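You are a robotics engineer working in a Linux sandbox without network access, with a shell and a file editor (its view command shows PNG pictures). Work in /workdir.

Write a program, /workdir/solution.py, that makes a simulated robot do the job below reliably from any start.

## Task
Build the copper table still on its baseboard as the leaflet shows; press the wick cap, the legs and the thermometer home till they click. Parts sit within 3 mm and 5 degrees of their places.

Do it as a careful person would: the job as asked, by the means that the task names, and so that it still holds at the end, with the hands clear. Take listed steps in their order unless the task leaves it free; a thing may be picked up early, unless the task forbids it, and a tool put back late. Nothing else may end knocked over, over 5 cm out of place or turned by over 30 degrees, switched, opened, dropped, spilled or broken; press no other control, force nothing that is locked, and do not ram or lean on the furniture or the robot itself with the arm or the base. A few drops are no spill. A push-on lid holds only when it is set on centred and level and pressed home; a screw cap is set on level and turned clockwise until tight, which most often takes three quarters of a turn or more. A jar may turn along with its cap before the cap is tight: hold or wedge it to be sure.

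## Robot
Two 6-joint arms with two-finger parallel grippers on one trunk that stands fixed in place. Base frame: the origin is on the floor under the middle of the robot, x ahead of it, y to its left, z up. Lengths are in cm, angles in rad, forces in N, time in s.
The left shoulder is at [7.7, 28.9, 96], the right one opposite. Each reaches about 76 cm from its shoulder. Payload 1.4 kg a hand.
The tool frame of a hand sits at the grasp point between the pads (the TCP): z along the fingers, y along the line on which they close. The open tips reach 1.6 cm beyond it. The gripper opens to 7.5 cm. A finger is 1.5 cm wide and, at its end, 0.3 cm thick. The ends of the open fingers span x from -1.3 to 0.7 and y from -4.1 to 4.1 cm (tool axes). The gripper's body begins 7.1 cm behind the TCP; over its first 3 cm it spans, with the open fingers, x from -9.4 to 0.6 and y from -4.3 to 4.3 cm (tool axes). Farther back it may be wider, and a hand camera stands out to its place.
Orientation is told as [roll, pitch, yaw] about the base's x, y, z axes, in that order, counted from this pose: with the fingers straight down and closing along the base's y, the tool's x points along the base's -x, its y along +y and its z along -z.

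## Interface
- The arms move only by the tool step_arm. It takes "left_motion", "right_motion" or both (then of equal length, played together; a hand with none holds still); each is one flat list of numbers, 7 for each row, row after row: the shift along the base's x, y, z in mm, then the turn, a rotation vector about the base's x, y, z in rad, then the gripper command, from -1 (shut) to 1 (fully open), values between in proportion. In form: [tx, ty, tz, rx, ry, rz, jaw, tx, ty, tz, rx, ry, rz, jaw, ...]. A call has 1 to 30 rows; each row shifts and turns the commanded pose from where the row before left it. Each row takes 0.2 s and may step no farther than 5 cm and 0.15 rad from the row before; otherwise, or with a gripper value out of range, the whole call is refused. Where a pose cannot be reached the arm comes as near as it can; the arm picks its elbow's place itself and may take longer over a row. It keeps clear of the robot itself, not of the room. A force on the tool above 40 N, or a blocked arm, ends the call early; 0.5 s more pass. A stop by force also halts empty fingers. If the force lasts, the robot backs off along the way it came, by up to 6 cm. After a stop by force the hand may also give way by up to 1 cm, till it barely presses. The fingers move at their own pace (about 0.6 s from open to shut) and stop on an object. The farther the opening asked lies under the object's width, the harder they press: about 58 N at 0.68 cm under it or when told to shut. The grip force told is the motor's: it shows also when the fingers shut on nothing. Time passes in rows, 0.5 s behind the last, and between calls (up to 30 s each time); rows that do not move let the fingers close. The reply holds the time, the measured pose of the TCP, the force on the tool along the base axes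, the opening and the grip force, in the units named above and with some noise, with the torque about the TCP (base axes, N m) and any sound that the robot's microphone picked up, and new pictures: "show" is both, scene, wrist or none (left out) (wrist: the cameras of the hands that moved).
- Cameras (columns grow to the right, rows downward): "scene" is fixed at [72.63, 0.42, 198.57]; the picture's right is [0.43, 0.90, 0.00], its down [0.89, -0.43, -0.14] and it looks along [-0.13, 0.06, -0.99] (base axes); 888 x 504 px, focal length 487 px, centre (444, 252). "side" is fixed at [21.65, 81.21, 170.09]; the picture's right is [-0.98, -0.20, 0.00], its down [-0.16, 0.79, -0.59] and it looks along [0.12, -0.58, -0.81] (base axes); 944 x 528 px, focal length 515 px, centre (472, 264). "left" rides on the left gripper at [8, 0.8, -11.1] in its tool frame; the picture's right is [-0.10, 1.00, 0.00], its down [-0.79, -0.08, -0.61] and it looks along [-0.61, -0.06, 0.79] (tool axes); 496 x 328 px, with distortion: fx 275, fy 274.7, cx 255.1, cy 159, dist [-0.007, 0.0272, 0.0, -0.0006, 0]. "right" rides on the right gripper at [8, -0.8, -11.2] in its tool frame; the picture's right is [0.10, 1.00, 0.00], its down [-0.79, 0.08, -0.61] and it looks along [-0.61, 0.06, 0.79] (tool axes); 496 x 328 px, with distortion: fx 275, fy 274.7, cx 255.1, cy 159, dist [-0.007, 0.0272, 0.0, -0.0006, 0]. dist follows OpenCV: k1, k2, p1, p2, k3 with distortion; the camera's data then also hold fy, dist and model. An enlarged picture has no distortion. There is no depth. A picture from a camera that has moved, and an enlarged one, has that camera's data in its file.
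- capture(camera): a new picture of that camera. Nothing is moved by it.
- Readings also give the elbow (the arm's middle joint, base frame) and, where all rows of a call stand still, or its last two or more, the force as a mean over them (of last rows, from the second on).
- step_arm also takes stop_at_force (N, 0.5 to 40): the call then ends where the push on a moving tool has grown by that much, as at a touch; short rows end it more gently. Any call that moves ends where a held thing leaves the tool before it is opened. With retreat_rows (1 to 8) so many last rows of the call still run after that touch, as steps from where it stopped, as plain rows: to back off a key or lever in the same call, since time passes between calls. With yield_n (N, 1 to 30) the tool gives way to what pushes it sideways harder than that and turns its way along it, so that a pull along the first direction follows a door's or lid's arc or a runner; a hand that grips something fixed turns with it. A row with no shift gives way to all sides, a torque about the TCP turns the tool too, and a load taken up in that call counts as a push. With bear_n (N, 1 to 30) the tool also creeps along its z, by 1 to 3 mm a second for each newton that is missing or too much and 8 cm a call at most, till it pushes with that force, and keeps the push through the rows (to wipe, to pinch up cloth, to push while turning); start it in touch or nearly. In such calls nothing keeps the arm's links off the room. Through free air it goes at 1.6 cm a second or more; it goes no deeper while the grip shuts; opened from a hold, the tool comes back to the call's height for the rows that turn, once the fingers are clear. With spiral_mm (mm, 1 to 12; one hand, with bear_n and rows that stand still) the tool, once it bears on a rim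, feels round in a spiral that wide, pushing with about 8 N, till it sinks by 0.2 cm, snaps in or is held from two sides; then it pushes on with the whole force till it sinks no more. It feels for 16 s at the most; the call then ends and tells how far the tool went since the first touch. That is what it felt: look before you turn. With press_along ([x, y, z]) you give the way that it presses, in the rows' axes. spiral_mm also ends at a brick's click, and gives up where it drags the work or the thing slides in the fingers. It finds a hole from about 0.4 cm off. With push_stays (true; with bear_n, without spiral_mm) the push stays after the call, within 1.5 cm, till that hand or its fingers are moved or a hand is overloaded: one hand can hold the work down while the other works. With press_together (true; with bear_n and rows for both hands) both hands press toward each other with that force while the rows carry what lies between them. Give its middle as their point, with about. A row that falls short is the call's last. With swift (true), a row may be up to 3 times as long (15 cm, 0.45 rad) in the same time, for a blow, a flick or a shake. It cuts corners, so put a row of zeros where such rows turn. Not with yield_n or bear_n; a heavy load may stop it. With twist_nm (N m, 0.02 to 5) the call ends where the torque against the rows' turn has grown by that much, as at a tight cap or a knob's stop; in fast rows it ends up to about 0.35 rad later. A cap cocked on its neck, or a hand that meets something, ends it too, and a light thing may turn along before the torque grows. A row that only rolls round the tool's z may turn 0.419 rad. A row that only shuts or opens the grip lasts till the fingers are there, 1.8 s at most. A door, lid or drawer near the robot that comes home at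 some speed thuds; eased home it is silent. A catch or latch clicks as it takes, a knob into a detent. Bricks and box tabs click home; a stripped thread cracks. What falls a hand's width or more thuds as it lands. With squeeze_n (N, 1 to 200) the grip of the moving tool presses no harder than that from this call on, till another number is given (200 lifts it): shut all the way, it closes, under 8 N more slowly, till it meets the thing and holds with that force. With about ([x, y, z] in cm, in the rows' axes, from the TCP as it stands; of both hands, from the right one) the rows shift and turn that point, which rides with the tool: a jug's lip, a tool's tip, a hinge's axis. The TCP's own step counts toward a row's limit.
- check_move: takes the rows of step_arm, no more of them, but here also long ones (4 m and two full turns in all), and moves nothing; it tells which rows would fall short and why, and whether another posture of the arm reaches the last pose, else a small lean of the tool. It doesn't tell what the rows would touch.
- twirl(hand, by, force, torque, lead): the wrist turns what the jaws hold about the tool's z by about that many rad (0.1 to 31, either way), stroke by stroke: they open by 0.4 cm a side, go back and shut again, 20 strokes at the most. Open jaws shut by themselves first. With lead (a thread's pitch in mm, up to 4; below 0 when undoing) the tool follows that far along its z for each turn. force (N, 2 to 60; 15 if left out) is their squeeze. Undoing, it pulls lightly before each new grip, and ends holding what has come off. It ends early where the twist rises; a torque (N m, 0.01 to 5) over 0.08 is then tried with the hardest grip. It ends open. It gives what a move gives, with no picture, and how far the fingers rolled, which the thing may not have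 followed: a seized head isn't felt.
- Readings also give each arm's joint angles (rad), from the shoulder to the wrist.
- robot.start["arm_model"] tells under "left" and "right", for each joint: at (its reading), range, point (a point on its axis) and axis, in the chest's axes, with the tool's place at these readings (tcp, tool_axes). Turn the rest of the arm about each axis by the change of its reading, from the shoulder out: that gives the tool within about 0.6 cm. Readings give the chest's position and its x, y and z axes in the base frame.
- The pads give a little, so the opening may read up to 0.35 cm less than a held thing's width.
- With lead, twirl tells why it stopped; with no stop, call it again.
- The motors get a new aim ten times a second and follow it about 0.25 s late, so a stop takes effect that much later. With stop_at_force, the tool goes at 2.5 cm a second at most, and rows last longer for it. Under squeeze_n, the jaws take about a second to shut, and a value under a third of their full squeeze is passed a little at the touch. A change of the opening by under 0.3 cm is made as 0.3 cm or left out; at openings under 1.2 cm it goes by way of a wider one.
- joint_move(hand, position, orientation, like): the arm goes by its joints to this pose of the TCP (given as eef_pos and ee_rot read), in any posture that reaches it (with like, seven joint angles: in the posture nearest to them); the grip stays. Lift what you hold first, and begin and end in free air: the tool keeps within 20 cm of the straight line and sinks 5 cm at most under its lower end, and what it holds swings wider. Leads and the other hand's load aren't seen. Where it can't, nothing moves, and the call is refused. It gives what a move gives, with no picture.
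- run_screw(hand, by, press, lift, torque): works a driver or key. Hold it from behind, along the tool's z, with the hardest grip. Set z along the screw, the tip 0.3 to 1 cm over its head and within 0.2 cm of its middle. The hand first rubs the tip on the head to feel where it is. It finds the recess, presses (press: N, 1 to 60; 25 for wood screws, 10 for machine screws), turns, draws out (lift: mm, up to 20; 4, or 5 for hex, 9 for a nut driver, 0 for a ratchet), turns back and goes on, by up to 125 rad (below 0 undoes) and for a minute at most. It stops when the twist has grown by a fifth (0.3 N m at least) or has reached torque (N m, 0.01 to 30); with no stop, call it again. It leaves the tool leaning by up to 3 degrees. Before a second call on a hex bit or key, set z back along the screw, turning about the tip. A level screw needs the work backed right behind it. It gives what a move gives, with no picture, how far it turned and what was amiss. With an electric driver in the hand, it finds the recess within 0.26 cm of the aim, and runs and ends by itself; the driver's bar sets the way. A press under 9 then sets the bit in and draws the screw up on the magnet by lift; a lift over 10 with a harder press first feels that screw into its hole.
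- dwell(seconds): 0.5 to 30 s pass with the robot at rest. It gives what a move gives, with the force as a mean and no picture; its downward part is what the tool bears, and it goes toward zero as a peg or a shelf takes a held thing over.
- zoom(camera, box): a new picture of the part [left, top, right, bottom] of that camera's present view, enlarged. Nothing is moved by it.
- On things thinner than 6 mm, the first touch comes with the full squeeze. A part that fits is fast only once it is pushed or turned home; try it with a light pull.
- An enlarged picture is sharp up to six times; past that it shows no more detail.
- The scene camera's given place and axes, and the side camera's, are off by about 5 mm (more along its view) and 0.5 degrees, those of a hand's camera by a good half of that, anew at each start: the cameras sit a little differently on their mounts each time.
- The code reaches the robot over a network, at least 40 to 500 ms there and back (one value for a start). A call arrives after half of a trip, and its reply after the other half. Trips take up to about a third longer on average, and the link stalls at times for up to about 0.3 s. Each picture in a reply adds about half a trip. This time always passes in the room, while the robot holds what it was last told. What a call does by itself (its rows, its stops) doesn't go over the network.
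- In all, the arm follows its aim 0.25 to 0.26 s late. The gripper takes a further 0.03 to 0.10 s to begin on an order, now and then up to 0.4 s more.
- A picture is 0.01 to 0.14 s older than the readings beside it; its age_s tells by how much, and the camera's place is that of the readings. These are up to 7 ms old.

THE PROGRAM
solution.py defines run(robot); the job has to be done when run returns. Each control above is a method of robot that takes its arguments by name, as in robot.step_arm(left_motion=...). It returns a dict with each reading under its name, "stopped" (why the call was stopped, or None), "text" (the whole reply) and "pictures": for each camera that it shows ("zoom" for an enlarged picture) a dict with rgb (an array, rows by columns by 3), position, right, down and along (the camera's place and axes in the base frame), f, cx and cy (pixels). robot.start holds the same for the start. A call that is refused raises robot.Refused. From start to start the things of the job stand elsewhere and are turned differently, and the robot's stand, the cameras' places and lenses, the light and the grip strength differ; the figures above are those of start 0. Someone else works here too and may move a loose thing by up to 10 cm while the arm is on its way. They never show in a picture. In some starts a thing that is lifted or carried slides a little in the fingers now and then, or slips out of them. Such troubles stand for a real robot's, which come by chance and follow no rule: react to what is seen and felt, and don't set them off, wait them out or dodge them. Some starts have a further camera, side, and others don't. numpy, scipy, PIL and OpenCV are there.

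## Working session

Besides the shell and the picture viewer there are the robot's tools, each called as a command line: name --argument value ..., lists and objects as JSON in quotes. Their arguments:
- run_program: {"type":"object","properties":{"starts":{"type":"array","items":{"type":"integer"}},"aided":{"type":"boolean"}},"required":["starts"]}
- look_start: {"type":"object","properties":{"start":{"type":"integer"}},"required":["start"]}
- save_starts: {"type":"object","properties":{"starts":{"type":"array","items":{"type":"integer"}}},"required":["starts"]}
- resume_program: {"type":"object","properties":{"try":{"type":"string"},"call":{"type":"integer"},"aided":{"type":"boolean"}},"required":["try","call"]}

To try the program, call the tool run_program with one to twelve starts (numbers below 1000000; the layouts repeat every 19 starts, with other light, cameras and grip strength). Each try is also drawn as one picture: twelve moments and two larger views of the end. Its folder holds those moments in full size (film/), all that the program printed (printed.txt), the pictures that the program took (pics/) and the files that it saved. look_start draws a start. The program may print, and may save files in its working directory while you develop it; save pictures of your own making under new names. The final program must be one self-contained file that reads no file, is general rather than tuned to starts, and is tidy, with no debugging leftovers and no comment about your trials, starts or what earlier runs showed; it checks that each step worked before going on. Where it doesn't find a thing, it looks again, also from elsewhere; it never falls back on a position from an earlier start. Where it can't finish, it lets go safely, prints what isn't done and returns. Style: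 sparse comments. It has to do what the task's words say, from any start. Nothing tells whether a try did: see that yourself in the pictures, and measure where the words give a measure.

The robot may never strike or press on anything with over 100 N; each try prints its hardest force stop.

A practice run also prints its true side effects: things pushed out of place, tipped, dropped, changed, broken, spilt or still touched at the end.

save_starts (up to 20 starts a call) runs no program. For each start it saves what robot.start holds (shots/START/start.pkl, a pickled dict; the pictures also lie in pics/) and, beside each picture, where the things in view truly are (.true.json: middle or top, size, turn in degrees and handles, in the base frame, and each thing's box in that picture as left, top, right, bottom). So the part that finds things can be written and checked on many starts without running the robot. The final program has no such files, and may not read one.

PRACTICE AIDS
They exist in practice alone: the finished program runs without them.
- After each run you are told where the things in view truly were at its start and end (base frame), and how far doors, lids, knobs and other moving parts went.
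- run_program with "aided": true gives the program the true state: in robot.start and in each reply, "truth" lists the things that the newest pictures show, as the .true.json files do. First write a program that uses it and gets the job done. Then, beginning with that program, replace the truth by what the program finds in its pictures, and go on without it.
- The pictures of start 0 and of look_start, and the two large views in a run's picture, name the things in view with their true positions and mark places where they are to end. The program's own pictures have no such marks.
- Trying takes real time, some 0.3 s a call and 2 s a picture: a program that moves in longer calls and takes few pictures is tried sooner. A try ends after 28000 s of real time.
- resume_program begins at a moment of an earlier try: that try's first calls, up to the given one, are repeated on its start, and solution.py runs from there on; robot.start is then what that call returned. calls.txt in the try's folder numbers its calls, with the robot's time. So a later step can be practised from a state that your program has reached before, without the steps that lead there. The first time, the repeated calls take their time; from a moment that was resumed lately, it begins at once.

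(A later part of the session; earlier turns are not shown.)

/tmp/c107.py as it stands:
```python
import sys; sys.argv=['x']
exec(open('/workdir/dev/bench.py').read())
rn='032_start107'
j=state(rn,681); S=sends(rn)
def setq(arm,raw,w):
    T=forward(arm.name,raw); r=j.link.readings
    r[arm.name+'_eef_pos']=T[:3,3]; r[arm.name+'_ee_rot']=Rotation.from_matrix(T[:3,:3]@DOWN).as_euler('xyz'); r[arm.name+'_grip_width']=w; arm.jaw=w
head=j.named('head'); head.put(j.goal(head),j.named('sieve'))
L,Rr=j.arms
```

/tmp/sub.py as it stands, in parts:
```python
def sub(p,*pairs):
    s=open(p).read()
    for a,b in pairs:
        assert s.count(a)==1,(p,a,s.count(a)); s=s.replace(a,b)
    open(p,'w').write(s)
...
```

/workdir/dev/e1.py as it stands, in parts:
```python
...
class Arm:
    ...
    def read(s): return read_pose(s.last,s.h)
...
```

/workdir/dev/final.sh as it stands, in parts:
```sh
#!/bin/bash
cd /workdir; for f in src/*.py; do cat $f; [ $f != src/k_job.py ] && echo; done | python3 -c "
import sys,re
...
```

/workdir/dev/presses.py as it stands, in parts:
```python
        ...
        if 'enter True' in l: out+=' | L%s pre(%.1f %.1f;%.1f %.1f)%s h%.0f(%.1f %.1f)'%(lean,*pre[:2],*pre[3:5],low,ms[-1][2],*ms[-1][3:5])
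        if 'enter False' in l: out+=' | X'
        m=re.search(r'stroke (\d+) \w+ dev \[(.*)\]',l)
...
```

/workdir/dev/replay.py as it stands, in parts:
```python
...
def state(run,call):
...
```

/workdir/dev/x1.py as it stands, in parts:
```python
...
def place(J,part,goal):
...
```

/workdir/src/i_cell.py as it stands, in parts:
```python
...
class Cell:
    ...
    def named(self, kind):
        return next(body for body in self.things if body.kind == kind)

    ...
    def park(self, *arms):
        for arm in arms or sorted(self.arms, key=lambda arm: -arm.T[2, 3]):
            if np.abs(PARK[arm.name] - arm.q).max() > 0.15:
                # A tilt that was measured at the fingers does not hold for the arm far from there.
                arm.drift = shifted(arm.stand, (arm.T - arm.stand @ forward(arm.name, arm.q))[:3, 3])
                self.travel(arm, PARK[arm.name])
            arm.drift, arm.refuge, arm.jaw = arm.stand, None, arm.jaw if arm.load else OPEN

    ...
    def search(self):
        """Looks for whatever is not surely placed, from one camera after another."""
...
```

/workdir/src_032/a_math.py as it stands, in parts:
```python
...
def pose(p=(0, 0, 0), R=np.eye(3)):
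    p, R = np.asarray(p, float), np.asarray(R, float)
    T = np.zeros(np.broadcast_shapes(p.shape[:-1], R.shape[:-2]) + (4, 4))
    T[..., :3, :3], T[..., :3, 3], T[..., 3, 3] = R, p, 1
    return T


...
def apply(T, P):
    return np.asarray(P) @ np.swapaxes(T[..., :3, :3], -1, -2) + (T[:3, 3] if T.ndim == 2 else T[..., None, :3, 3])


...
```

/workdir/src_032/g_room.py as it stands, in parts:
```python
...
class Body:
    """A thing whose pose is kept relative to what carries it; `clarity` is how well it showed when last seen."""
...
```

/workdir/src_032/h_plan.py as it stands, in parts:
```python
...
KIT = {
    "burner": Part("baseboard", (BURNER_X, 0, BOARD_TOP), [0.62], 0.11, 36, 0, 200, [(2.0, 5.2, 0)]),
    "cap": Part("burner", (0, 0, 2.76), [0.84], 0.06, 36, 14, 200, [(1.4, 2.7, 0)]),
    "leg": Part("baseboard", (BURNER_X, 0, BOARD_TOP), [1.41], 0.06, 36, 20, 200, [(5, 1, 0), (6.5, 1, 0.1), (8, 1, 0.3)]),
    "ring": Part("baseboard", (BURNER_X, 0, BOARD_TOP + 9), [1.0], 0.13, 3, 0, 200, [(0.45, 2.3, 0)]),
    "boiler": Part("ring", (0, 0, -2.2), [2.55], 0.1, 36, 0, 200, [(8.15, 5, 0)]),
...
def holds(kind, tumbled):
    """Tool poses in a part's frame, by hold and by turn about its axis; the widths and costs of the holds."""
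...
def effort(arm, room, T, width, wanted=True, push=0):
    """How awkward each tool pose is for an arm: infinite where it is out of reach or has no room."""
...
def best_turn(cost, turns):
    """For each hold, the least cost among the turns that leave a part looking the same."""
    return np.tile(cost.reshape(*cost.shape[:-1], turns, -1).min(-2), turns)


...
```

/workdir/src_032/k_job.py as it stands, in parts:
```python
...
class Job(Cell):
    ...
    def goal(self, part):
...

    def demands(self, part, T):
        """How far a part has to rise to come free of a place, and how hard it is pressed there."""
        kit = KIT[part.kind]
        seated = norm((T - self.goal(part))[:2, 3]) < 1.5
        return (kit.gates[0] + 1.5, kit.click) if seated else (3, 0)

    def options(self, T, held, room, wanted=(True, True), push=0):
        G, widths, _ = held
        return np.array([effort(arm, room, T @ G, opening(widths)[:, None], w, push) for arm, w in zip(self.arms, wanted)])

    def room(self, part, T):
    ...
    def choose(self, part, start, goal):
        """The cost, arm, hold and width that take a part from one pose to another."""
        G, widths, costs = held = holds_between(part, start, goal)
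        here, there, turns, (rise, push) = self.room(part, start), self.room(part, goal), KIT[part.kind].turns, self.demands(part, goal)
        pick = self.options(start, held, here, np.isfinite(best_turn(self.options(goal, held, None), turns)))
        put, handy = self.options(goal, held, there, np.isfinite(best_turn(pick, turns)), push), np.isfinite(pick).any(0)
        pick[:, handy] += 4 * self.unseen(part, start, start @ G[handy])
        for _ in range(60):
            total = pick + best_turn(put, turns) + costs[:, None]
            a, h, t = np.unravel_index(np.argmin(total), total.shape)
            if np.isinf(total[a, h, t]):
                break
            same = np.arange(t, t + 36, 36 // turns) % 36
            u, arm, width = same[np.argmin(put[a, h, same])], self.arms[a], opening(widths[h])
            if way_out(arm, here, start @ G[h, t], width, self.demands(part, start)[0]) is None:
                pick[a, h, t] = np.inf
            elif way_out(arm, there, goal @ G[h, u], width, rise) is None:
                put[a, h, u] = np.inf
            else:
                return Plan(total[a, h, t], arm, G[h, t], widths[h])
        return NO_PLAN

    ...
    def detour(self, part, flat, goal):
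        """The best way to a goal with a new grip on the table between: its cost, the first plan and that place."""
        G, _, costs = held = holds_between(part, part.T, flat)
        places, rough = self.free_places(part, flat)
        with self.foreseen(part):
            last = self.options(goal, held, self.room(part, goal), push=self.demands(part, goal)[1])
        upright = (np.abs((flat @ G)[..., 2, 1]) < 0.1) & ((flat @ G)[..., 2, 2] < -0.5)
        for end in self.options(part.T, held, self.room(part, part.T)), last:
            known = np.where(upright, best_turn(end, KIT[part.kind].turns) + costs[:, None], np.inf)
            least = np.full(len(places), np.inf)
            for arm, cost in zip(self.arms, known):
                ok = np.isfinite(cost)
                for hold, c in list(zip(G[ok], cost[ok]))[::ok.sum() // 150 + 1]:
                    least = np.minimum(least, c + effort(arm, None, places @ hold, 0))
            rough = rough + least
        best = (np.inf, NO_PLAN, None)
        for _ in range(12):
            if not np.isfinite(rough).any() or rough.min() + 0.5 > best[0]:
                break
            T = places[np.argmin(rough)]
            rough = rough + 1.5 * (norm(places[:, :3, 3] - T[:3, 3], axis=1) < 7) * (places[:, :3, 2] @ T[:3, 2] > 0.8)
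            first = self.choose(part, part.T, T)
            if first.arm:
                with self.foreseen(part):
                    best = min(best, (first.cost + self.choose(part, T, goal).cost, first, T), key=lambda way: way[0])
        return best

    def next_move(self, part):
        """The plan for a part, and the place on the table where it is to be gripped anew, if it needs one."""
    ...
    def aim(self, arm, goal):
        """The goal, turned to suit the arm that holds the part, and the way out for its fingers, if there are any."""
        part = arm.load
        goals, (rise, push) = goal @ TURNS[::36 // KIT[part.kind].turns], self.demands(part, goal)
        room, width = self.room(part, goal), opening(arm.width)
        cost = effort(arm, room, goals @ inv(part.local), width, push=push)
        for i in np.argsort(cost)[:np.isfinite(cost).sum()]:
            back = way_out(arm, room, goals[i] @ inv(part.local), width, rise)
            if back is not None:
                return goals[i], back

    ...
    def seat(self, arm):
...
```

```bash
cd /workdir; sed -n 1,125p src/h_plan.py; grep -n "coil\|cooler" -A6 src/c_parts.py | head -60; grep -h "choose coil" runs/029*/log.txt runs/030*/log.txt runs/032*/log.txt | cut -c1-100 | awk '{print $5,$6,$8,$10}' | sort -k4 -n | column -c 200
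```

```text
# ---------------------------------------------------------------- the steps, and how each part is held

# on, at: its seat; gates: the heights over the seat at which it enters something; play: how far aside it may be then;
# turns: in how many turned ways it fits (36 for round parts); click: the push (N) to allow for;
# pads: (height on its axis, width there, cost) of the places to grip it
Part = collections.namedtuple("Part", "on at gates play turns click squeeze pads")
KIT = {
    "burner": Part("baseboard", (BURNER_X, 0, BOARD_TOP), [0.62], 0.11, 36, 0, 200, [(2.0, 5.2, 0)]),
    "cap": Part("burner", (0, 0, 2.76), [0.84], 0.06, 36, 14, 200, [(1.4, 2.7, 0)]),
    "leg": Part("baseboard", (BURNER_X, 0, BOARD_TOP), [1.41], 0.06, 36, 20, 200, [(5, 1, 0), (6.5, 1, 0.1), (8, 1, 0.3)]),
    "ring": Part("baseboard", (BURNER_X, 0, BOARD_TOP + 9), [1.0], 0.13, 3, 0, 200, [(0.45, 2.3, 0)]),
    "boiler": Part("ring", (0, 0, -2.2), [2.55], 0.1, 36, 0, 200, [(8.15, 5, 0)]),
    "sieve": Part("boiler", (0, 0, 5.38), [3.1], 0.1, 36, 0, 200, [(5.1, 1.27, 0)]),
    "glass": Part("baseboard", (GLASS_X, 0, BOARD_TOP), [0.52], 0.11, 36, 0, 25, [(3.4, 3.8, 0)]),
    "cooler": Part("baseboard", (PEDESTAL_X, 0, 8.03), [0.84], 0.06, 1, 0, 200, [(5, 5.74, 0), (6.6, 5.74, 0.1)]),
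    "coil": Part("cooler", (0, 0, 0.3), [7.5, 5, 1.6], 0.1, 36, 0, 200, [(9, 1.88, 0), (4.8, 5.3, 2), (0.9, 0.56, 3)]),
    "head": Part("boiler", (0, 0, 7.7), [3.3, 1.3], 0.07, 1, 0, 200, [(8.7, 2.16, 0)]),
    "thermometer": Part("head", (0, 0, 5.62), [3.67], 0.08, 36, 18, 200, [(5, 3.6, 0), (2.6, 0.47, 2)]),
}
# Further pads for a part that has fallen over, each with its distance from the axis.
SPARE = {"burner": [(1, 5.2, 0.5, 0)], "sieve": [(1.9, 4.58, 1, 0)], "head": [(2.2, 0.91, 2, 13)], "leg": [(2, 1, 1, 0)]}
# A tight part is pressed straight first, then rocked by so many degrees.
SWAYS = {"thermometer": [0, 2, 3, 2, 4], "leg": [0, 1.5], "cap": [0, 1.5]}
Plan = collections.namedtuple("Plan", "cost arm hold width")
TURNS = spin(np.arange(36) * 10 * DEG)
NO_PLAN = Plan(np.inf, None, None, None)
LOOSE = 1.4


@functools.lru_cache
def holds(kind, tumbled):
    """Tool poses in a part's frame, by hold and by turn about its axis; the widths and costs of the holds."""
    lies, found = kind in ("coil", "thermometer"), []
    leans, handiest = (np.arange(-180, 180, 8), 80 if lies else 40) if lies or tumbled else (np.arange(-24, 100, 8), 12)
    points = [(-0.3, -5.65), (-0.3, 5.65)] if kind == "ring" else [(0, 0)]
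    pads = [(*pad, 0) for pad in KIT[kind].pads] + SPARE.get(kind, []) * tumbled
    for (z, width, cost, aside), lean, (x, y) in itertools.product(pads, leans, points):
        R = tool(0, lean * DEG)
        ways = [(0 * EZ, 0), (-0.55 * R[:, 2], 0.8)][:1 + (lies or tumbled)]
        if kind == "ring" or kind == "leg" and tumbled:
            # What lies flat on the table is pinched with the very corners of the fingertips.
            up = EZ if kind == "ring" else -np.sign(R[0, 2]) * EX
            ways = [ways[0], (up * (np.abs(up @ R) @ [0.7, 0, 1] - 0.35), 3)]
        # A lying leg may be met aslant: the closing fingers swing it round.
        slants = (0, -0.5, 0.5) if kind == "leg" and tumbled and lean % 24 == 12 else (0,)
        found += [(pose(aside * EX) @ TURNS @ pose([x, y, z], rot(slant * EX)) @ pose(shy - R @ PAD, R), width,
                   cost + more + abs(lean - handiest) / 80 + 8 * abs(slant)) for slant in slants for shy, more in ways[slant != 0:]]
    if kind == "thermometer":
        found += [(TURNS @ pose(5 * EZ - 2.45 * R[:, 2], R), 1.03, 2) for R in tool(0, 0, [-90 * DEG, 90 * DEG])]
    return tuple(map(np.array, zip(*found)))


def holds_between(part, *poses):
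    return holds(part.kind, bool(min(T[2, 2] for T in poses) < 0.95))


def opening(width):
    return np.minimum(width + LOOSE, OPEN)


def failed(arm, q):
    """How often a step has gone wrong in about this posture."""
    return sum(np.abs(q - bad).max(-1) < 0.3 for bad in arm.shunned)


def effort(arm, room, T, width, wanted=True, push=0):
    """How awkward each tool pose is for an arm: infinite where it is out of reach or has no room."""
    q, slack = arm.solve(T)
    cost = 7 * np.maximum(0.18 - slack, 0) + 0.3 * np.abs(q[..., 4]) + 0.1 * np.abs(q[..., 5])
    cost = np.where((slack > 0.025) & wanted, cost + 1.5 * failed(arm, q), np.inf)
    ok = np.isfinite(cost)
    if push and ok.any():
        aims = arm.pressing(q[ok], push)
        free = (aims > LOW + [0, 0, CRANK + 0.1, 0, 0, 0]).all(1) & (aims < HIGH).all(1) & (trunk_gap(arm, aims) > 0.3)
        cost[ok] += np.where(free, 2 * np.abs(aims - q[ok]).max(1), np.inf)
        ok = np.isfinite(cost)
    if room is not None and ok.any():
        fingers, rest, _ = room.gaps(arm, q[ok], np.broadcast_to(width, ok.shape)[ok]).T
        crowd = 2.5 * np.maximum(0.65 - fingers, 0) + 0.6 * np.maximum(1.6 - rest, 0)
        cost[ok] += np.where((fingers > 0.08) & (rest > 0.1), crowd, np.inf)
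    return cost


def best_turn(cost, turns):
    """For each hold, the least cost among the turns that leave a part looking the same."""
    return np.tile(cost.reshape(*cost.shape[:-1], turns, -1).min(-2), turns)


def way_out(arm, room, T, width, rise):
    """The shift that takes open fingers clear of a part, if there is one and the hand can also rise."""
    back = -T[:3, 2]
    ways = unit([back, 2 * back + EZ, back + EZ, back + 2.5 * EZ, EZ, back - 0.4 * EZ, EZ]) * np.r_[np.full(6, 4.5), rise][:, None]
    q, slack = arm.solve(shifted(T, ways[:, None] * np.linspace(0.2, 1, 5)[:, None]))
    gaps = room.gaps(arm, q, width)
    score = np.minimum(gaps[..., 0], 0.6).mean(1) + 0.3 * gaps[:, -1, :2].min(1) - 0.02 * np.arange(7)
    ok = (slack.min(1) > 0.01) & (gaps[..., :2].min((1, 2)) > 0.05)
    if slack[-1].min() > 0.01 and gaps[-1, :, 1].min() > 0.05 and ok[:-1].any():
        return ways[np.argmax(np.where(ok, score, -9)[:-1])]


SIGHT = unit([-0.4, 0, 0.92])


def vantages(arm, room, point, ranges, lowest=0):
    """Postures with room to spare from which a hand's camera has the point in clear view, and where that camera is."""
    yaw, lean, far = np.reshape(np.meshgrid(np.arange(24) * 15 * DEG, np.arange(-12, 73, 12) * DEG, ranges), (3, -1))
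    R = tool(yaw, lean)
    eye = point - R @ SIGHT * far[:, None]
    T = pose(eye - R @ arm.mount[:3, 3], R)
    q, slack = arm.solve(T)
    ok = (slack > 0.1) & (np.minimum(T[:, 2, 3], eye[:, 2] - 2) > lowest)
    ok[ok] = room.gaps(arm, q[ok], arm.jaw).min(-1) > 1.9
    return q[ok], eye[ok]
60:    "cooler": Shape(Lathe([(0, 0), (2.87, 0), (2.87, 7.56), (2.9, 7.56), (2.9, 7.8), (2.82, 7.8), (2.82, 0.2), (0, 0.2)], skip=(2,)),
61-                    Tube([(2.8, 0, 0.71), (5.8, 0, 0.69), (6.55, 0, 0.38)], 0.28)),
62:    "coil": worm(),
63-    "head": Shape(Lathe([(0, 3), (2.6, 1.2), (2.6, 0), (2.82, 0), (2.82, 1.39), (3.43, 2.3), (3.74, 3.3), (3.59, 4.3), (3.03, 5.3),
64-                         (2.01, 6.3), (1.18, 7.3), (1.08, 8), (1.08, 9.29), (0.27, 9.29), (0.27, 8), (0, 8)], skip=(1, 14)),
65-                  Tube([(0.8, 0, 7.9), (3.73, 0, 9.05), (7.2, 0, 9.2), (10.71, 0, 7.41), (12.64, 0, 4.7), (13, 0, 3.15),
66-                        (13, 0, 0)], 0.457)),
67-    "thermometer": Shape(Lathe([(0, 0), (0.1, 0), (0.233, 0.4), (0.233, 3.67), (0.69, 3.67), (0.69, 4.47), (1.8, 4.47),
68-                                (1.8, 5.5), (0, 5.5)])),bash: column: command not found
```

```bash
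cd /workdir; sed -n '/def worm/,/^$/p' src/c_parts.py; for f in runs/02[6-9]*/log.txt runs/030*/log.txt runs/032*/log.txt; do echo -n "$(echo $f | cut -d/ -f2): "; awk '/STEP coil 0/,/STEP head 0/' $f | grep "choose coil\|carried coil\|MISHAP\|SEATED\|set down\|enter False" | sed -e 's/\[[0-9]* [0-9]*s\] *//' -e 's/choose coil/ch/' -e 's/carried coil/car/' -e 's/enter False/X/' -e 's/SEATED coil.*/OK/' -e 's/MISHAP the coil/M/' | tr '\n' ';' | cut -c1-260; echo; done
```

```text
def worm():
    u, turns = np.linspace(0, 1, 7)[:-1], 23.62
    ease = u + 0.78 * u * (1 - u)
    a = np.r_[2.27 * (u - 1), np.linspace(0, turns, 53), turns + 2.27 * (1 - u[::-1])]
    r = 2.37 * np.r_[ease, np.ones(53), ease[::-1]]
    z = np.r_[2.29 + 0.39 * u, np.linspace(2.68, 6.87, 53), 7.28 - 0.41 * u[::-1]]
    funnel = [(0, 7.05), (0.25, 7.05), (0.9, 8.12), (0.94, 8.12), (0.94, 9.7), (0.85, 9.7), (0.52, 9.2), (0.52, 8.2), (0, 8.2)]
    return Shape(Tube(np.r_[[[0, 0, 0]], np.c_[r * np.cos(a), r * np.sin(a), z]], 0.282), Lathe(funnel, skip=(2, 7)))

027_start56: 
027_start57: 
027_start58: 
027_start59: 
027_start60: 
027_start61: 
027_start62: 
027_start63: 
028_start64: 
028_start65: ch inf;car w 0.47 lean 47;set down;ch 0.19 left lean 76 z 9.0;MISHAP a pose is out of the left arm's reach;ch 0.22 left lean 76 z 9.0;car w 1.8 lean 76;SEATED [ 0.6  0.3 -0.   0.8 -0.8 -1.2];

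028_start66: ch inf;car w 1.79 lean 18;set down;ch 0.18 right lean 84 z 9.0;car w 1.82 lean 84;SEATED [-0.7  0.   0.   0.1  0.3 -0.5];

028_start67: ch 1.63 right lean 84 z 9.1;car w 1.8 lean 82;SEATED [-0.6 -0.8  0.1 -0.3  0.3 -2.3];

028_start68: ch 1.00 right lean 52 z 9.0;MISHAP the right arm was stopped: stopped in row 1 (right hand): the force on the tool passed its limit at 42 N (the readings are from after the stop); the commanded pose is now the measured one;ch 1.18 right lean 60 z 9.0;car w 1.7

028_start69: ch inf;car w 0.46 lean 55;set down;ch 0.18 left lean 84 z 9.0;car w 1.78 lean 84;SEATED [-0.3  0.9 -0.4 -0.2  0.1 -1.7];

028_start70: ch inf;car w 0.49 lean 50;set down;ch 0.34 right lean 84 z 9.0;car w 1.78 lean 84;SEATED [-2.2 -0.5  0.2  0.1  0.8 -0.5];

028_start71: 
029_start72: ch inf;car w 1.78 lean 29;set down;ch 0.09 right lean 84 z 9.0;car w 1.8 lean 84;SEATED [-0.7 -0.5 -0.5  0.   0.4 -1.3];

029_start73: ch 6.92 right lean 92 z 4.8;car w 1.78 lean 19;set down;ch 0.11 right lean 76 z 9.0;car w 1.79 lean 76;SEATED [-0.8 -0.5  0.1 -0.3  0.4 -1.6];

029_start74: ch 1.59 left lean 68 z 9.0;car w 1.78 lean 68;SEATED [-1.  -1.8 -0.  -1.  -0.1  1.7];

029_start75: ch 7.59 right lean 68 z 5.0;car w 1.8 lean 18;set down;ch 0.08 right lean 84 z 9.0;car w 1.79 lean 83;SEATED [-2.2 -0.  -0.2  0.4  0.6 -0.8];

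029_start76: ch inf;MISHAP there is no clear way for the right arm;M cannot be set in as it is held;car w 0.46 lean 36;M is not where it was;ch 0.15 left lean 76 z 9.0;car w 1.8 lean 75;SEATED [-0.7 -0.2  0.1  0.1  0.4  1. ];

029_start77: ch 1.70 left lean 92 z 9.0;car w 1.77 lean 94;X;SEATED [-1.1 -0.6  0.2  0.   0.2 -1.6];

029_start78: ch 0.29 right lean 76 z 9.0;car w 1.77 lean 77;SEATED [-1.5 -1.2 -0.2 -0.5  0.5 -2.3];

029_start79: ch 0.76 right lean 92 z 9.0;car w 1.78 lean 92;SEATED [-1.2 -0.9 -0.1 -0.2  0.6  1.1];

030_start80: ch inf;car w 1.79 lean 46;set down;ch 0.08 right lean 84 z 9.0;car w 1.78 lean 84;OK;

030_start81: ch 4.00 right lean 84 z 4.9;car w 5.09 lean 10;set down;ch 0.33 right lean 84 z 9.0;car w 1.76 lean 83;OK;

030_start82: ch 7.30 right lean 52 z 5.1;car w 1.77 lean 20;set down;ch 0.11 left lean 84 z 9.0;car w 1.79 lean 84;OK;

030_start83: ch 0.66 right lean 60 z 9.0;car w 1.8 lean 51;OK;ch 1.00 right lean 36 z 9.0;car w 1.76 lean 31;OK;

030_start84: ch inf;car w 0.45 lean 45;set down;ch 0.19 left lean 76 z 9.0;car w 1.79 lean 76;OK;

030_start85: ch inf;car w 1.76 lean 29;set down;ch 0.19 right lean 84 z 9.0;car w 1.81 lean 83;OK;

030_start86: ch 1.57 right lean 84 z 9.1;car w 1.74 lean 84;OK;

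030_start87: ch 0.92 right lean 60 z 9.0;car w 1.76 lean 60;X;OK;

032_start102: ch 0.66 right lean 60 z 9.0;car w 1.79 lean 52;OK;ch 1.01 left lean 20 z 9.0;car w 1.79 lean 18;X;OK;

032_start103: ch inf;car w 0.46 lean 52;set down;ch 0.12 right lean 84 z 9.0;car w 1.76 lean 84;OK;

032_start104: ch inf;car w 1.79 lean 19;set down;ch 0.17 right lean 84 z 9.0;car w 1.76 lean 84;OK;

032_start105: ch 2.51 right lean 76 z 4.8;car w 5.08 lean 76;X;X;X;X;M does not go in;car w 5.08 lean 78;X;X;X;X;M does not go in;car w 5.08 lean 19;set down;ch 0.11 left lean 76 z 9.0;car w 1.78 lean 82;OK;

032_start106: ch 0.93 right lean 52 z 9.0;car w 1.77 lean 52;OK;

032_start107: ch inf;car w 5.06 lean 49;set down;ch 0.18 left lean 84 z 9.0;car w 1.8 lean 82;OK;

032_start108: ch inf;car w 0.49 lean 51;M is not where it was;ch 1.66 right lean 92 z 9.0;car w 1.79 lean 92;OK;

032_start109: ch 2.93 right lean 84 z 4.8;car w 5.06 lean 79;X;X;X;X;M does not go in;car w 5.04 lean 79;X;X;X;X;M does not go in;car w 5.04 lean 11;set down;ch 0.45 right lean 76 z 9.0;car w 1.77 lean 76;OK;ch 1.07 right lean 28 z 9.0;car w 1.77 lean 28;OK;
```

```bash
cd /workdir; cat > /tmp/e2.py <<'E'
exec(open('dev/sub.py').read())
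sub('src/h_plan.py',
('''def opening(width):
''','''def sunk(part, G):
    """Whether holds are at a place of a part that goes inside its seat."""
    return apply(G, PAD)[..., 2] < KIT[part.kind].gates[0] - 0.7


def opening(width):
'''))
sub('src/k_job.py',
('''    def demands(self, part, T):
        """How far a part has to rise to come free of a place, and how hard it is pressed there."""
        kit = KIT[part.kind]
        seated = norm((T - self.goal(part))[:2, 3]) < 1.5
        return (kit.gates[0] + 1.5, kit.click) if seated else (3, 0)

    def options(self, T, held, room, wanted=(True, True), push=0):
        G, widths, _ = held
        return np.array([effort(arm, room, T @ G, opening(widths)[:, None], w, push) for arm, w in zip(self.arms, wanted)])
''','''    def seated(self, part, T):
        return norm((T - self.goal(part))[:2, 3]) < 1.5

    def demands(self, part, T):
        """How far a part has to rise to come free of a place, and how hard it is pressed there."""
        kit = KIT[part.kind]
        return (kit.gates[0] + 1.5, kit.click) if self.seated(part, T) else (3, 0)

    def options(self, part, T, held, room, wanted=(True, True), push=0):
        G, widths, _ = held
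        free = ~(sunk(part, G) & self.seated(part, T))
        return np.array([effort(arm, room, T @ G, opening(widths)[:, None], w & free, push) for arm, w in zip(self.arms, wanted)])
'''),
('''        pick = self.options(start, held, here, np.isfinite(best_turn(self.options(goal, held, None), turns)))
        put, handy = self.options(goal, held, there, np.isfinite(best_turn(pick, turns)), push), np.isfinite(pick).any(0)
''','''        pick = self.options(part, start, held, here, np.isfinite(best_turn(self.options(part, goal, held, None), turns)))
        put, handy = self.options(part, goal, held, there, np.isfinite(best_turn(pick, turns)), push), np.isfinite(pick).any(0)
'''),
("last = self.options(goal, held,","last = self.options(part, goal, held,"),
("for end in self.options(part.T, held,","for end in self.options(part, part.T, held,"),
('''        cost = effort(arm, room, goals @ inv(part.local), width, push=push)
''','''        free = not (self.seated(part, goal) and sunk(part, inv(part.local)))
        cost = effort(arm, room, goals @ inv(part.local), width, free, push)
'''))
E
python3 /tmp/e2.py; grep -n "options(" dev/*.py | head; grep -n "^PAD" src/*.py; cat > /tmp/t2.py <<'E'
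import sys; sys.argv=['x']
exec(open('/workdir/dev/bench.py').read())
for k in KIT:
    for tb in (False,True):
        Gs,w,c=holds(k,tb); s=sunk(Body(k),Gs)
        print(k,tb,len(Gs),'sunk',s[:,0].sum(),sorted(set(w[s[:,0]])), 'lowest free %.2f'%(apply(Gs,PAD)[...,2][~s].min()-KIT[k].gates[0]+0.7))
for rn,st in (('032_start105',517),('032_start109',None),('030_start81',None)):
    if st is None: st=int(re.search(r'\[(\d+) \d+s\] STEP coil 0',open('runs/%s/log.txt'%rn).read())[1])
    j=state(rn,st); p=j.named('coil'); t=time.time(); plan,place=j.next_move(p)
    print(rn,plan.cost,plan.arm.name,plan.width,None if place is None else place[:3,3].round(1),time.time()-t)
E
python3 /tmp/t2.py
```

```text
dev/j_job_old.py:100:    def options(self, part, T, room, wanted=(True, True)):
dev/j_job_old.py:108:        pick = self.options(part, part.T, here)
dev/j_job_old.py:109:        put = self.options(part, goal, there, np.isfinite(best_turn(pick, turns)))
dev/lib.py:5:np.set_printoptions(precision=2,suppress=True,linewidth=170)
Traceback (most recent call last):
  File "/tmp/t2.py", line 5, in <module>
    Gs,w,c=holds(k,tb); s=sunk(Body(k),Gs)
                          ~~~~^^^^^^^^^^^^
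  File "/workdir/src/h_plan.py", line 60, in sunk
    return apply(G, PAD)[..., 2] < KIT[part.kind].gates[0] - 0.7
           ~~~~~^^^^^^^^
  File "/workdir/src/a_math.py", line 56, in apply
    return np.asarray(P) @ np.swapaxes(T[..., :3, :3], -1, -2) + (T[:3, 3] if T.ndim == 2 else T[..., None, :3, 3])
           ~~~~~~~~~~~~~~~~~~~~~~~~~~~~~~~~~~~~~~~~~~~~~~~~~~~~^~~~~~~~~~~~~~~~~~~~~~~~~~~~~~~~~~~~~~~~~~~~~~~~~~~~
ValueError: operands could not be broadcast together with shapes (16,36,3) (16,36,1,3) 
```

```bash
cd /workdir; grep -n "PAD" src/e_kin.py | head -3; sed -i 's/return apply(G, PAD)\[\.\.\., 2\] </return (G @ pose(PAD))[..., 2, 3] </' src/h_plan.py; sed -i 's/apply(Gs,PAD)\[...,2\]/(Gs@pose(PAD))[...,2,3]/' /tmp/t2.py; python3 /tmp/t2.py
```

```text
8:TIP, PAD = np.array([4.4, 0, 16.61]), np.array([0, 0, 0.6])
burner False 16 sunk 0 [] lowest free 2.08
burner True 180 sunk 0 [] lowest free 0.53
cap False 16 sunk 0 [] lowest free 1.26
cap True 90 sunk 0 [] lowest free 0.71
leg False 48 sunk 0 [] lowest free 4.29
leg True 480 sunk 0 [] lowest free 1.29
ring False 64 sunk 0 [] lowest free 0.15
ring True 180 sunk 0 [] lowest free 0.15
boiler False 16 sunk 0 [] lowest free 6.30
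boiler True 90 sunk 0 [] lowest free 5.75
sieve False 16 sunk 0 [] lowest free 2.70
sieve True 180 sunk 84 [np.float64(4.58)] lowest free 0.02
glass False 16 sunk 0 [] lowest free 3.58
glass True 90 sunk 0 [] lowest free 3.03
cooler False 32 sunk 0 [] lowest free 4.86
cooler True 180 sunk 0 [] lowest free 4.31
coil False 270 sunk 180 [np.float64(0.56), np.float64(5.3)] lowest free 1.65
coil True 270 sunk 180 [np.float64(0.56), np.float64(5.3)] lowest free 1.65
head False 16 sunk 0 [] lowest free 6.10
head True 180 sunk 80 [np.float64(0.91)] lowest free 0.04
thermometer False 182 sunk 78 [np.float64(0.47)] lowest free 0.03
thermometer True 182 sunk 78 [np.float64(0.47)] lowest free 0.03
032_start105 2.0703303267585142 right 5.3 [ 24.8 -40.6  76.6] 2.85190486907959
032_start109 1.485811560603848 right 1.88 [ 27.8 -43.6  76.6] 2.246250867843628
030_start81 2.4771349399971014 right 5.3 [ 33.8 -46.6  76.6] 1.8749804496765137
```

```bash
cd /workdir; cat > /tmp/e3.py <<'E'
exec(open('dev/sub.py').read())
sub('src/h_plan.py',
('''    """Whether holds are at a place of a part that goes inside its seat."""
    return (G @ pose(PAD))[..., 2, 3] < KIT[part.kind].gates[0] - 0.7
''','''    """Whether holds are at a place of a part that goes down into another."""
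    depth = KIT[part.kind].gates[0]
    return ((G @ pose(PAD))[..., 2, 3] < depth - 0.3) & (depth > 2)
'''))
E
python3 /tmp/e3.py; python3 /tmp/t2.py; cat > /tmp/c107d.py <<'E'
exec(open('/tmp/c107.py').read())
F=pose(head.centre)
Rr.follow=lambda way: print('follow',np.round(way,2).tolist())
for a in (0,5,8):
    Rr.drift=F@pose(R=rot(np.array([2.3,-5,0])/5.5*a*DEG))@inv(F)@Rr.stand
    setq(Rr,S[767]['raw1'],3.58); j.park(Rr)
E
python3 /tmp/c107d.py; for s in 104 102 108 106; do echo == $s; grep "MISHAP\|STEP\|!!" runs/032_start$s/log.txt | cut -c1-110 | grep -v "STEP [a-z]* 0"; done
```

```text
burner False 16 sunk 0 [] lowest free 2.08
burner True 180 sunk 0 [] lowest free 0.53
cap False 16 sunk 0 [] lowest free 1.26
cap True 90 sunk 0 [] lowest free 0.71
leg False 48 sunk 0 [] lowest free 4.29
leg True 480 sunk 0 [] lowest free 1.29
ring False 64 sunk 0 [] lowest free 0.15
ring True 180 sunk 0 [] lowest free 0.15
boiler False 16 sunk 0 [] lowest free 6.30
boiler True 90 sunk 0 [] lowest free 5.75
sieve False 16 sunk 0 [] lowest free 2.70
sieve True 180 sunk 90 [np.float64(4.58)] lowest free 2.15
glass False 16 sunk 0 [] lowest free 3.58
glass True 90 sunk 0 [] lowest free 3.03
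cooler False 32 sunk 0 [] lowest free 4.86
cooler True 180 sunk 0 [] lowest free 4.31
coil False 270 sunk 180 [np.float64(0.56), np.float64(5.3)] lowest free 1.65
coil True 270 sunk 180 [np.float64(0.56), np.float64(5.3)] lowest free 1.65
head False 16 sunk 0 [] lowest free 6.10
head True 180 sunk 90 [np.float64(0.91)] lowest free 5.55
thermometer False 182 sunk 90 [np.float64(0.47)] lowest free 1.48
thermometer True 182 sunk 90 [np.float64(0.47)] lowest free 1.48
032_start105 2.0703303267585142 right 5.3 [ 24.8 -40.6  76.6] 2.3650829792022705
032_start109 1.485811560603848 right 1.88 [ 27.8 -43.6  76.6] 1.6306371688842773
030_start81 2.4771349399971014 right 5.3 [ 33.8 -46.6  76.6] 1.7755930423736572
follow [[-1.45, -0.25, 1.95, 1.3, 0.0, 0.0]]
follow [[-1.45, -0.25, 1.95, 1.3, 0.0, 0.0]]
follow [[-1.45, -0.25, 1.95, 1.3, 0.0, 0.0]]
follow [[-1.45, -0.25, 1.95, 1.3, 0.0, 0.0]]
follow [[-1.45, -0.25, 1.95, 1.3, 0.0, 0.0]]
follow [[-1.45, -0.25, 1.95, 1.3, 0.0, 0.0]]
== 104
[64 120s] STEP burner 1 real 576 cpu 134 mem 355
[463 791s]   !! take the sieve is not where it was
[463 791s] MISHAP the sieve is not where it was
[486 816s] STEP sieve 1 real 1484 cpu 315 mem 355
[574 970s]   !! seat the glass has turned in the fingers
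[574 970s] MISHAP the glass has turned in the fingers
[586 994s] STEP glass 1 real 1761 cpu 366 mem 355
[694 1201s]   !! seat the glass does not go in
[694 1201s] MISHAP the glass does not go in
[706 1214s] STEP glass 2 real 2172 cpu 465 mem 355
[711 1233s]   !! carry the glass cannot be set in as it is held
[711 1233s]   !! set_down the glass cannot be set in as it is held
[711 1233s] MISHAP the glass cannot be set in as it is held
[721 1243s] STEP glass 3 real 2217 cpu 473 mem 355
[824 1445s]   !! seat the glass does not go in
[824 1445s] MISHAP the glass does not go in
[836 1458s] STEP glass 4 real 2555 cpu 571 mem 355
[1139 1981s]   !! take the thermometer is not where it was
[1139 1981s] MISHAP the thermometer is not where it was
[1210 2286s] STEP thermometer 1 real 3500 cpu 885 mem 385
[1210 2286s] MISHAP the thermometer is not to be found
[1236 2365s] STEP thermometer 2 real 3592 cpu 923 mem 385
== 102
[60 141s] STEP burner 1 real 596 cpu 142 mem 380
[605 1171s] STEP coil 1 real 1895 cpu 387 mem 380
[826 1604s]   !! take the thermometer is not where it was
[826 1604s] MISHAP the thermometer is not where it was
[846 1659s] STEP thermometer 1 real 2647 cpu 576 mem 399
== 108
[50 117s] STEP burner 1 real 535 cpu 120 mem 318
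[57 155s]   !! take the thermometer is not where it was
[57 155s] MISHAP the thermometer is not where it was
[81 203s] STEP burner 2 real 647 cpu 151 mem 321
[83 226s]   !! take the burner is not where it was
[83 226s] MISHAP the burner is not where it was
[104 265s] STEP burner 3 real 739 cpu 183 mem 330
[750 1451s]   !! set_down the coil is not where it was
[750 1451s] MISHAP the coil is not where it was
[771 1504s] STEP coil 1 real 2249 cpu 499 mem 341
== 106
[54 104s] STEP burner 1 real 593 cpu 149 mem 371
[67 137s]   !! carry the left arm was stopped: stopped in row 4 (left hand): the held thing left the tool; the
[67 137s]   !! seat the left arm was stopped: stopped in row 4 (left hand): the held thing left the tool; the 
[67 137s] MISHAP the left arm was stopped: stopped in row 4 (left hand): the held thing left the tool; the com
[92 164s] STEP burner 2 real 677 cpu 166 mem 377
[94 178s]   !! take the burner is not where it was
[94 178s] MISHAP the burner is not where it was
[118 205s] STEP burner 3 real 732 cpu 183 mem 377
```

```bash
cd /workdir; awk '/STEP glass 0/,/STEP cooler 0/' runs/032_start104/log.txt | grep -v "register\|trim" | cut -c1-130 | awk 'NR<75 || /STEP|took|choose|carried|SEATED|set down|enter|pressed|post/'
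```

```text
[539 897s] STEP glass 0 real 1593 cpu 332 mem 355
[539 897s]   choose glass 0.44 right lean 40 z 3.4
[541 907s]     seek#360 spot glass score 0.36 n 572 strain 3.1 [ 0.9  0.4 -0.2  0.4 -1.  -0.1]
[544 911s]     seek#361 spot glass score 0.33 n 715 strain 0.6 [ 0.4 -0.4 -0.2 -0.2  0.3  0. ]
[548 918s]     seek#362 gauge glass score 0.28 n 489 strain 0.1 [-0.2  0.   0.4 -0.5  1.  -0. ]
[548 918s]     seek#363 gauge glass score 0.35 n 485 strain 4.8 [ 1.7 -0.8  2.9  2.2  0.8 -0.3]
[548 918s]     seek#364 gauge glass score 0.28 n 489 strain 3.5 [-0.2 -0.2 -4.6 -0.2  1.  -0. ]
[548 918s]     seek#365 gauge glass score 0.35 n 484 strain 16.8 [ 1.7 -0.7  8.   4.6 -5.8 -0.3]
[548 918s]     seek#366 gauge glass score 0.28 n 489 strain 4.6 [-0.1 -0.   5.3 -0.3  1.  -0. ]
[548 918s]   took glass w 3.71 local [-10.   -1.3  -8.1  -2.1   7.3   1.9]
[550 925s]     seek#367 gauge glass score 0.22 n 483 strain 0.0 [ 0.1  0.1  0.  -0.2  0.  -0. ]
[550 925s]     seek#368 gauge glass score 0.18 n 570 strain 6.9 [ 1.6  2.9  6.5 -1.9 -0.2  2.1]
[550 925s]     seek#369 gauge glass score 0.16 n 563 strain 1.6 [-1.9 -0.5 -0.9 -1.3 -0.4  1.5]
[550 925s]     seek#370 gauge glass score 0.14 n 483 strain 9.6 [ 0.1 -2.2  3.7 -2.6  9.2  1.7]
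[550 925s]     seek#371 gauge glass score 0.15 n 565 strain 2.0 [-3.2 -0.9  2.7 -1.6  1.6 -0.9]
[550 925s]   carried glass w 3.71 lean 47
[552 938s]   post left
[554 938s]     seek#374 measure glass score 0.15 n 217 strain 0.2 [-0.7 -0.5  0.   0.  -0.   0. ]
[554 938s]     seek#375 gauge glass score 0.19 n 569 strain 0.6 [ 0.  -0.3 -0.1  1.   0.5 -0. ]
[554 938s]     seek#376 gauge glass score 0.11 n 662 strain 1.4 [ 1.4  1.2  1.7  0.7 -2.   0.7]
[554 938s]     seek#377 gauge glass score 0.13 n 719 strain 1.4 [-2.4 -0.7 -0.5 -0.6 -0.   0.6]
[554 938s]     seek#378 gauge glass score 0.12 n 590 strain 2.5 [ 0.3  0.8 -0.8 -2.5  3.3 -0.7]
[554 938s]     seek#379 gauge glass score 0.10 n 711 strain 12.0 [ 0.9  1.8 -8.8  1.5 -1.4 -1. ]
[554 938s]     seek#380 gauge glass score 0.14 n 576 strain 6.7 [ 0.5 -0.2 -7.7  0.5 -0.1 -0.1]
[554 938s]     seek#381 gauge glass score 0.10 n 436 strain 2.6 [ 2.7  2.4  2.7 -0.5  0.3  0.3]
[554 938s]     seek#382 gauge glass score 0.16 n 647 strain 2.2 [ 1.2  1.7 -2.9 -0.  -0.   0. ]
[554 938s]     seek#383 gauge glass score 0.18 n 537 strain 4.4 [ 3.2  3.   0.7 -2.   3.1 -0.1]
[554 938s]    measure [-3.5 -3.6 23.   0.7  0.5  0.1]
[558 950s]     seek#386 measure glass score 0.16 n 235 strain 2.1 [ 1.6  1.1 -0.7  0.   0.   0. ]
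[558 950s]     seek#387 gauge glass score 0.20 n 735 strain 2.5 [-1.2 -0.9  1.6  0.5 -0.2  0. ]
[558 950s]    measure [ 1.  -0.1 16.6  0.5 -0.2 -0. ]
[561 955s]     seek#390 measure glass score 0.12 n 222 strain 1.4 [ 1.5  1.1 -0.6  0.   0.   0. ]
[561 955s]     seek#391 gauge glass score 0.19 n 694 strain 0.5 [-0.9 -0.4 -0.   0.   0.3 -0. ]
[561 955s]    measure [ 0.7  0.5 16.4  0.6 -0.1  0.1]
[564 960s]    lower False 1.64 F [-8.0, -3.7, 10.4]
[566 960s]     seek#394 measure glass score 0.13 n 165 strain 0.2 [ 0.7  0.5 -0.  -0.   0.  -0. ]
[566 960s]     seek#395 gauge glass score 0.19 n 657 strain 6.9 [ 0.5  1.1 -3.4 -0.7  0.9 -0.1]
[566 960s]    measure [ 6.4  6.1 12.1  0.8 -1.3  0.4]
[567 964s]    bear 3 dev [ 1.5  0.7 -0.4  0.1 -0.4 -0.1] F [-7.9, -4.2, 12.9] [0.04, 0.16, 0.06] lean 50
[569 964s]     seek#398 measure glass score 0.15 n 165 strain 0.3 [ 0.6  0.4  0.1 -0.   0.   0. ]
[569 964s]     seek#399 gauge glass score 0.19 n 651 strain 1.7 [ 0.6 -0.9 -1.  -0.4 -0.1 -0. ]
[569 964s]    measure [ 8.7  5.8 11.4  0.5 -1.8  0.3]
[570 968s]    bear 3 dev [ 1.5  0.9  0.2  0.3 -0.5  0. ] F [-6.3, -2.9, 12.6] [-0.04, 0.2, 0.02] lean 50
[570 968s]   enter False
[574 970s]     seek#402 measure glass score 0.11 n 124 strain 0.4 [-1.1 -0.7  0.1  0.  -0.   0. ]
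[574 970s]     seek#403 gauge glass score 0.20 n 465 strain 0.7 [ 1.3  0.9 -1.5  0.3 -1.   0.1]
[574 970s]     seek#404 gauge glass score 0.14 n 540 strain 9.4 [ 0.5  1.8  6.1  2.2 -5.5  1.1]
[574 970s]     seek#405 gauge glass score 0.14 n 394 strain 10.3 [ 2.2  1.3  8.8  0.9 -0.2  0.6]
[574 970s]     seek#406 gauge glass score 0.11 n 515 strain 8.9 [ 3.4  1.3 -2.3  3.9 -4.6  2.6]
[574 970s]     seek#407 gauge glass score 0.14 n 681 strain 11.7 [-7.4 -3.6  5.6 -0.3 -1.   0.5]
[574 970s]     seek#408 gauge glass score 0.14 n 498 strain 15.9 [-4.3 -3.1 -9.5  0.9 -3.8  1.1]
[574 970s]     seek#409 gauge glass score 0.25 n 513 strain 2.9 [ 1.3  1.1  1.2 -0.9 -2.5  0.8]
[574 970s]     seek#410 gauge glass score 0.29 n 412 strain 8.7 [ 3.   2.7  5.4 -1.5 -2.6  0.9]
[574 970s]     seek#411 gauge glass score 0.14 n 681 strain 11.7 [-7.4 -3.6  5.6 -0.3 -1.   0.5]
[574 970s]    measure [  0.2  -2.2  -4.7 -12.   12.   -0.9]
[574 970s]   !! seat the glass has turned in the fingers
[574 970s] MISHAP the glass has turned in the fingers
[576 981s]   recovered [(7.49, None), (3.65, 'glass')]
[584 994s]   glance leaf 0.84 base 0.62 bloc 0.73 ring 0.69 boil 0.66 head 0.62 cool 0.54 siev 0.63 burn 0.54 cap 0.00 coil 0.54 t
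[586 994s] STEP glass 1 real 1761 cpu 366 mem 355
[588 1004s]     seek#412 gauge glass score 0.31 n 509 strain 0.6 [-2.3 -0.5  0.2  0.7 -1.5  0. ]
[588 1004s]     seek#413 gauge glass score 0.14 n 620 strain 5.4 [ 4.9  2.8 -6.4  1.2 -2.7 -0.3]
[588 1004s]     seek#414 gauge glass score 0.40 n 279 strain 8.2 [ 4.   3.1 -8.2 -0.7  3.2 -0.1]
[588 1004s]     seek#415 gauge glass score 0.20 n 687 strain 6.8 [ 4.7  3.  -6.7 -1.5  4.7 -1.4]
[588 1004s]     seek#416 gauge glass score 0.20 n 527 strain 3.2 [ 0.9  1.4 -5.3  0.3  1.4 -0.3]
[588 1004s]   carried glass w 3.65 lean 67
[589 1014s]   post left
[591 1014s]     seek#419 measure glass score 0.19 n 255 strain 2.0 [-0.7 -0.2 -0.4 -0.  -0.  -0. ]
[591 1014s]     seek#420 gauge glass score 0.25 n 700 strain 16.2 [  0.7   0.4 -11.7  -1.5   2.1  -0. ]
[591 1014s]     seek#421 gauge glass score 0.24 n 558 strain 7.9 [-0.1  0.9  7.7 -1.   2.5 -0.1]
[591 1014s]     seek#422 gauge glass score 0.15 n 717 strain 7.2 [ 2.9  1.7 -6.2 -0.9  3.2 -0.2]
[591 1014s]     seek#423 gauge glass score 0.14 n 755 strain 2.9 [ 1.3  1.8  1.7  1.2 -0.2 -0.8]
[591 1014s]     seek#424 gauge glass score 0.13 n 753 strain 6.0 [-0.6  1.  -3.3  2.6 -4.3 -0.7]
[591 1014s]     seek#425 gauge glass score 0.11 n 767 strain 0.9 [ 0.8  1.2 -0.5 -0.6  0.5  0.1]
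[611 1053s]   enter True
[615 1058s]   pressed False
[639 1096s]   enter True
[643 1102s]   pressed False
[645 1108s]   post left
[664 1143s]   enter True
[668 1149s]   pressed False
[689 1191s]   enter True
[693 1197s]   pressed False
[706 1214s] STEP glass 2 real 2172 cpu 465 mem 355
[721 1243s] STEP glass 3 real 2217 cpu 473 mem 355
[726 1265s]   carried glass w 3.65 lean 63
[727 1275s]   post left
[754 1319s]   enter True
[758 1326s]   pressed False
[781 1369s]   enter True
[785 1376s]   pressed False
[787 1382s]   post left
[803 1408s]   enter True
[807 1413s]   pressed False
[819 1435s]   enter True
[823 1440s]   pressed False
[836 1458s] STEP glass 4 real 2555 cpu 571 mem 355
[843 1479s]   carried glass w 3.62 lean 58
[857 1495s]   set down
[858 1502s]   choose glass 0.20 right lean 8 z 3.4
[865 1514s]   took glass w 3.68 local [-0.3  0.1 -1.9 -0.1 -0.3  0.5]
[867 1522s]   carried glass w 3.68 lean 8
[868 1531s]   post left
[879 1547s]   enter True
[883 1551s]   pressed True
[892 1573s] SEATED glass [ 1.3 -0.6  0.4] 0.42
[900 1573s] STEP cooler 0 real 2693 cpu 604 mem 355
```

```bash
cd /workdir; for f in runs/02[5-9]*/log.txt runs/030*/log.txt runs/032*/log.txt; do echo -n "$(echo $f | cut -d/ -f2 | cut -c5-): "; awk '/STEP glass 0/,/STEP cooler 0/' $f | grep "choose glass\|took glass\|MISHAP\|SEATED\|set down\|enter False\|pressed False" | sed -e 's/\[[0-9]* [0-9]*s\] *//' -e 's/choose glass [0-9.]* [a-z]*//' -e 's/took glass w [0-9.]* local//' -e 's/enter False/X/' -e 's/pressed False/P/' -e 's/SEATED.*/OK/' -e 's/MISHAP the glass/M/' -e 's/z 3.4//' | tr '\n' ';' | tr -s ' ' | cut -c1-160; echo; done | grep -v ": $"; sed -n '/^def merit/,/^def /p' src/h_survey.py
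```

```text
start42:  lean 16 ; [ 0.1 -0.7 -1.2 -0.3 0.3 -0.2];OK;

start45:  lean 56 ;MISHAP the left hand does not get to the glass; lean 56 ;MISHAP the left arm was stopped: stopped in row 4 (left hand): the held thing left the tool; 

start46:  lean 16 ; [ 0.2 -0.1 -0.3 0.6 -0.2 -0.2];OK;

start48:  lean 32 ; [-0.5 -0.9 0.1 0. -1.3 0.2];OK;

start52:  lean 8 ; [-1.8 0.6 -1.2 0.1 -1. 0.1];M is not seen in the fingers;OK;

start54:  lean 16 ; [-1.4 0.3 -4.9 0.2 -0.4 -0.1];OK;

start55:  lean 24 ; [ 0. 0.6 -1. 0.2 -0.3 0.3];OK;

start58:  lean 32 ; [-1. 0.7 0.3 0.5 -1.5 0.4];P;OK;

start60:  lean 32 ; [-2.1 0.9 -0.7 1.6 -0.3 -0.9];MISHAP the right arm was stopped: TEST DROP; lean 60 ;M is not where it was; lean 52 ;M is not where it was;M is not to

start65:  lean 16 ; [ 0.3 0.8 1.2 0.7 0.6 -0.3];OK;

start66:  lean 32 ; [-0.9 -0.4 -1. -1. 1.7 0.5];OK;

start67:  lean 32 ; [-1.5 1. -0.8 0.7 -1.2 -0.4];OK;

start68:  lean 8 ; [-0.2 1. 0.3 0.3 0. -0. ];OK;

start69:  lean 8 ; [ 0.3 -0.2 -0.5 0.5 -0. -0.1];OK;

start70: choose glass inf; [ 1.7 -1.3 1.5 -0.2 0.9 -0.1];set down; lean 16 ; [-0.5 0.8 0.8 -0.1 -0.3 0.1];OK;

start72:  lean 8 ; [ 0.2 -1.5 23.9 -0.1 -0.8 0.5];MISHAP the right arm was stopped: stopped in row 1 (right hand): the held thing left the tool; the commanded pose is no

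start73:  lean 16 ; [ 0.2 -0.4 -2.3 -0.4 -0.1 0.6];OK;

start74:  lean 32 ; [ 0.7 1.1 -1.2 1.1 1.2 -0.9];OK;

start75:  lean 8 ; [-0.5 0.2 -1.8 -0.3 -0.5 -0.1];OK;

start76:  lean 32 ; [ 0.5 -0. -1. -0.2 -1.1 0. ];OK;

start77:  lean 48 ;M is not where it was; lean 48 ;M is not where it was; lean 48 ;M is not where it was; lean 40 ; [-1.2 1.6 -1.6 -0.1 1.3 -0.8];X;X;M is not seen in th

start78:  lean 16 ; [-1.1 -0.6 -1.2 -0.4 -0.6 0.3];OK;

start79:  lean 32 ; [ 1. 0.2 -0.8 0.3 -0.9 0.1];OK;

start80:  lean 16 ; [-0.3 -0. 0.8 -0.4 -0.7 0.3];OK;

start81:  lean 40 ; [ 1.5 0.4 -0.2 0.7 0.4 -0.2];OK;

start82:  lean 32 ; [-0.2 2. -1.5 -0.3 -1.3 -0. ];OK;

start83:  lean 56 ; [-0.4 -0.3 -0.9 0.7 0.3 -0.2];OK;

start84:  lean 16 ; [-0.2 1.3 -1.9 0.3 -0. -0.4];OK;

start85:  lean 32 ; [ 0.3 1.5 0.4 0.8 0.4 -0.5];OK;

start86:  lean 32 ; [ 3.1 1.2 -0.3 0.6 0.5 -0.2];OK;

start87:  lean 8 ; [-0.4 1.7 -1.1 -0.4 -0.3 0.2];OK;

start102:  lean 56 ; [ 1.2 -0.6 -0.1 0. 0.3 -0.3];OK;

start103:  lean 16 ; [ 0.7 -0.3 -2.4 0.1 0.3 -0.5];OK;

start104:  lean 40 ; [-10. -1.3 -8.1 -2.1 7.3 1.9];X;M has turned in the fingers;P;P;P;P;M does not go in;M cannot be set in as it is held;P;P;P;P;M does not go in;set do

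start105:  lean 32 ; [-3. 0.9 0.5 1.1 -0.9 -0.4];OK;

start106:  lean 8 ; [-0.7 1.3 -1.7 -0.1 -0.3 -0.1];OK;

start107:  lean 8 ; [ 0.1 -0.7 -2.4 0.2 -0.5 -0.3];OK;

start108: choose glass inf; [ 1.4 -1. 2.9 0.5 -0.5 -0.3];set down; lean 16 ; [ 1.6 0.1 -1.2 -0.3 0.1 0.2];OK;

start109:  lean 8 ; [-1.1 -0.2 -0.9 -0.3 -0.4 0.1];OK;

def merit(fit):
    return fit.total - 0.25 * fit.count


def refine(view, group, T, shift, turn, others):
```

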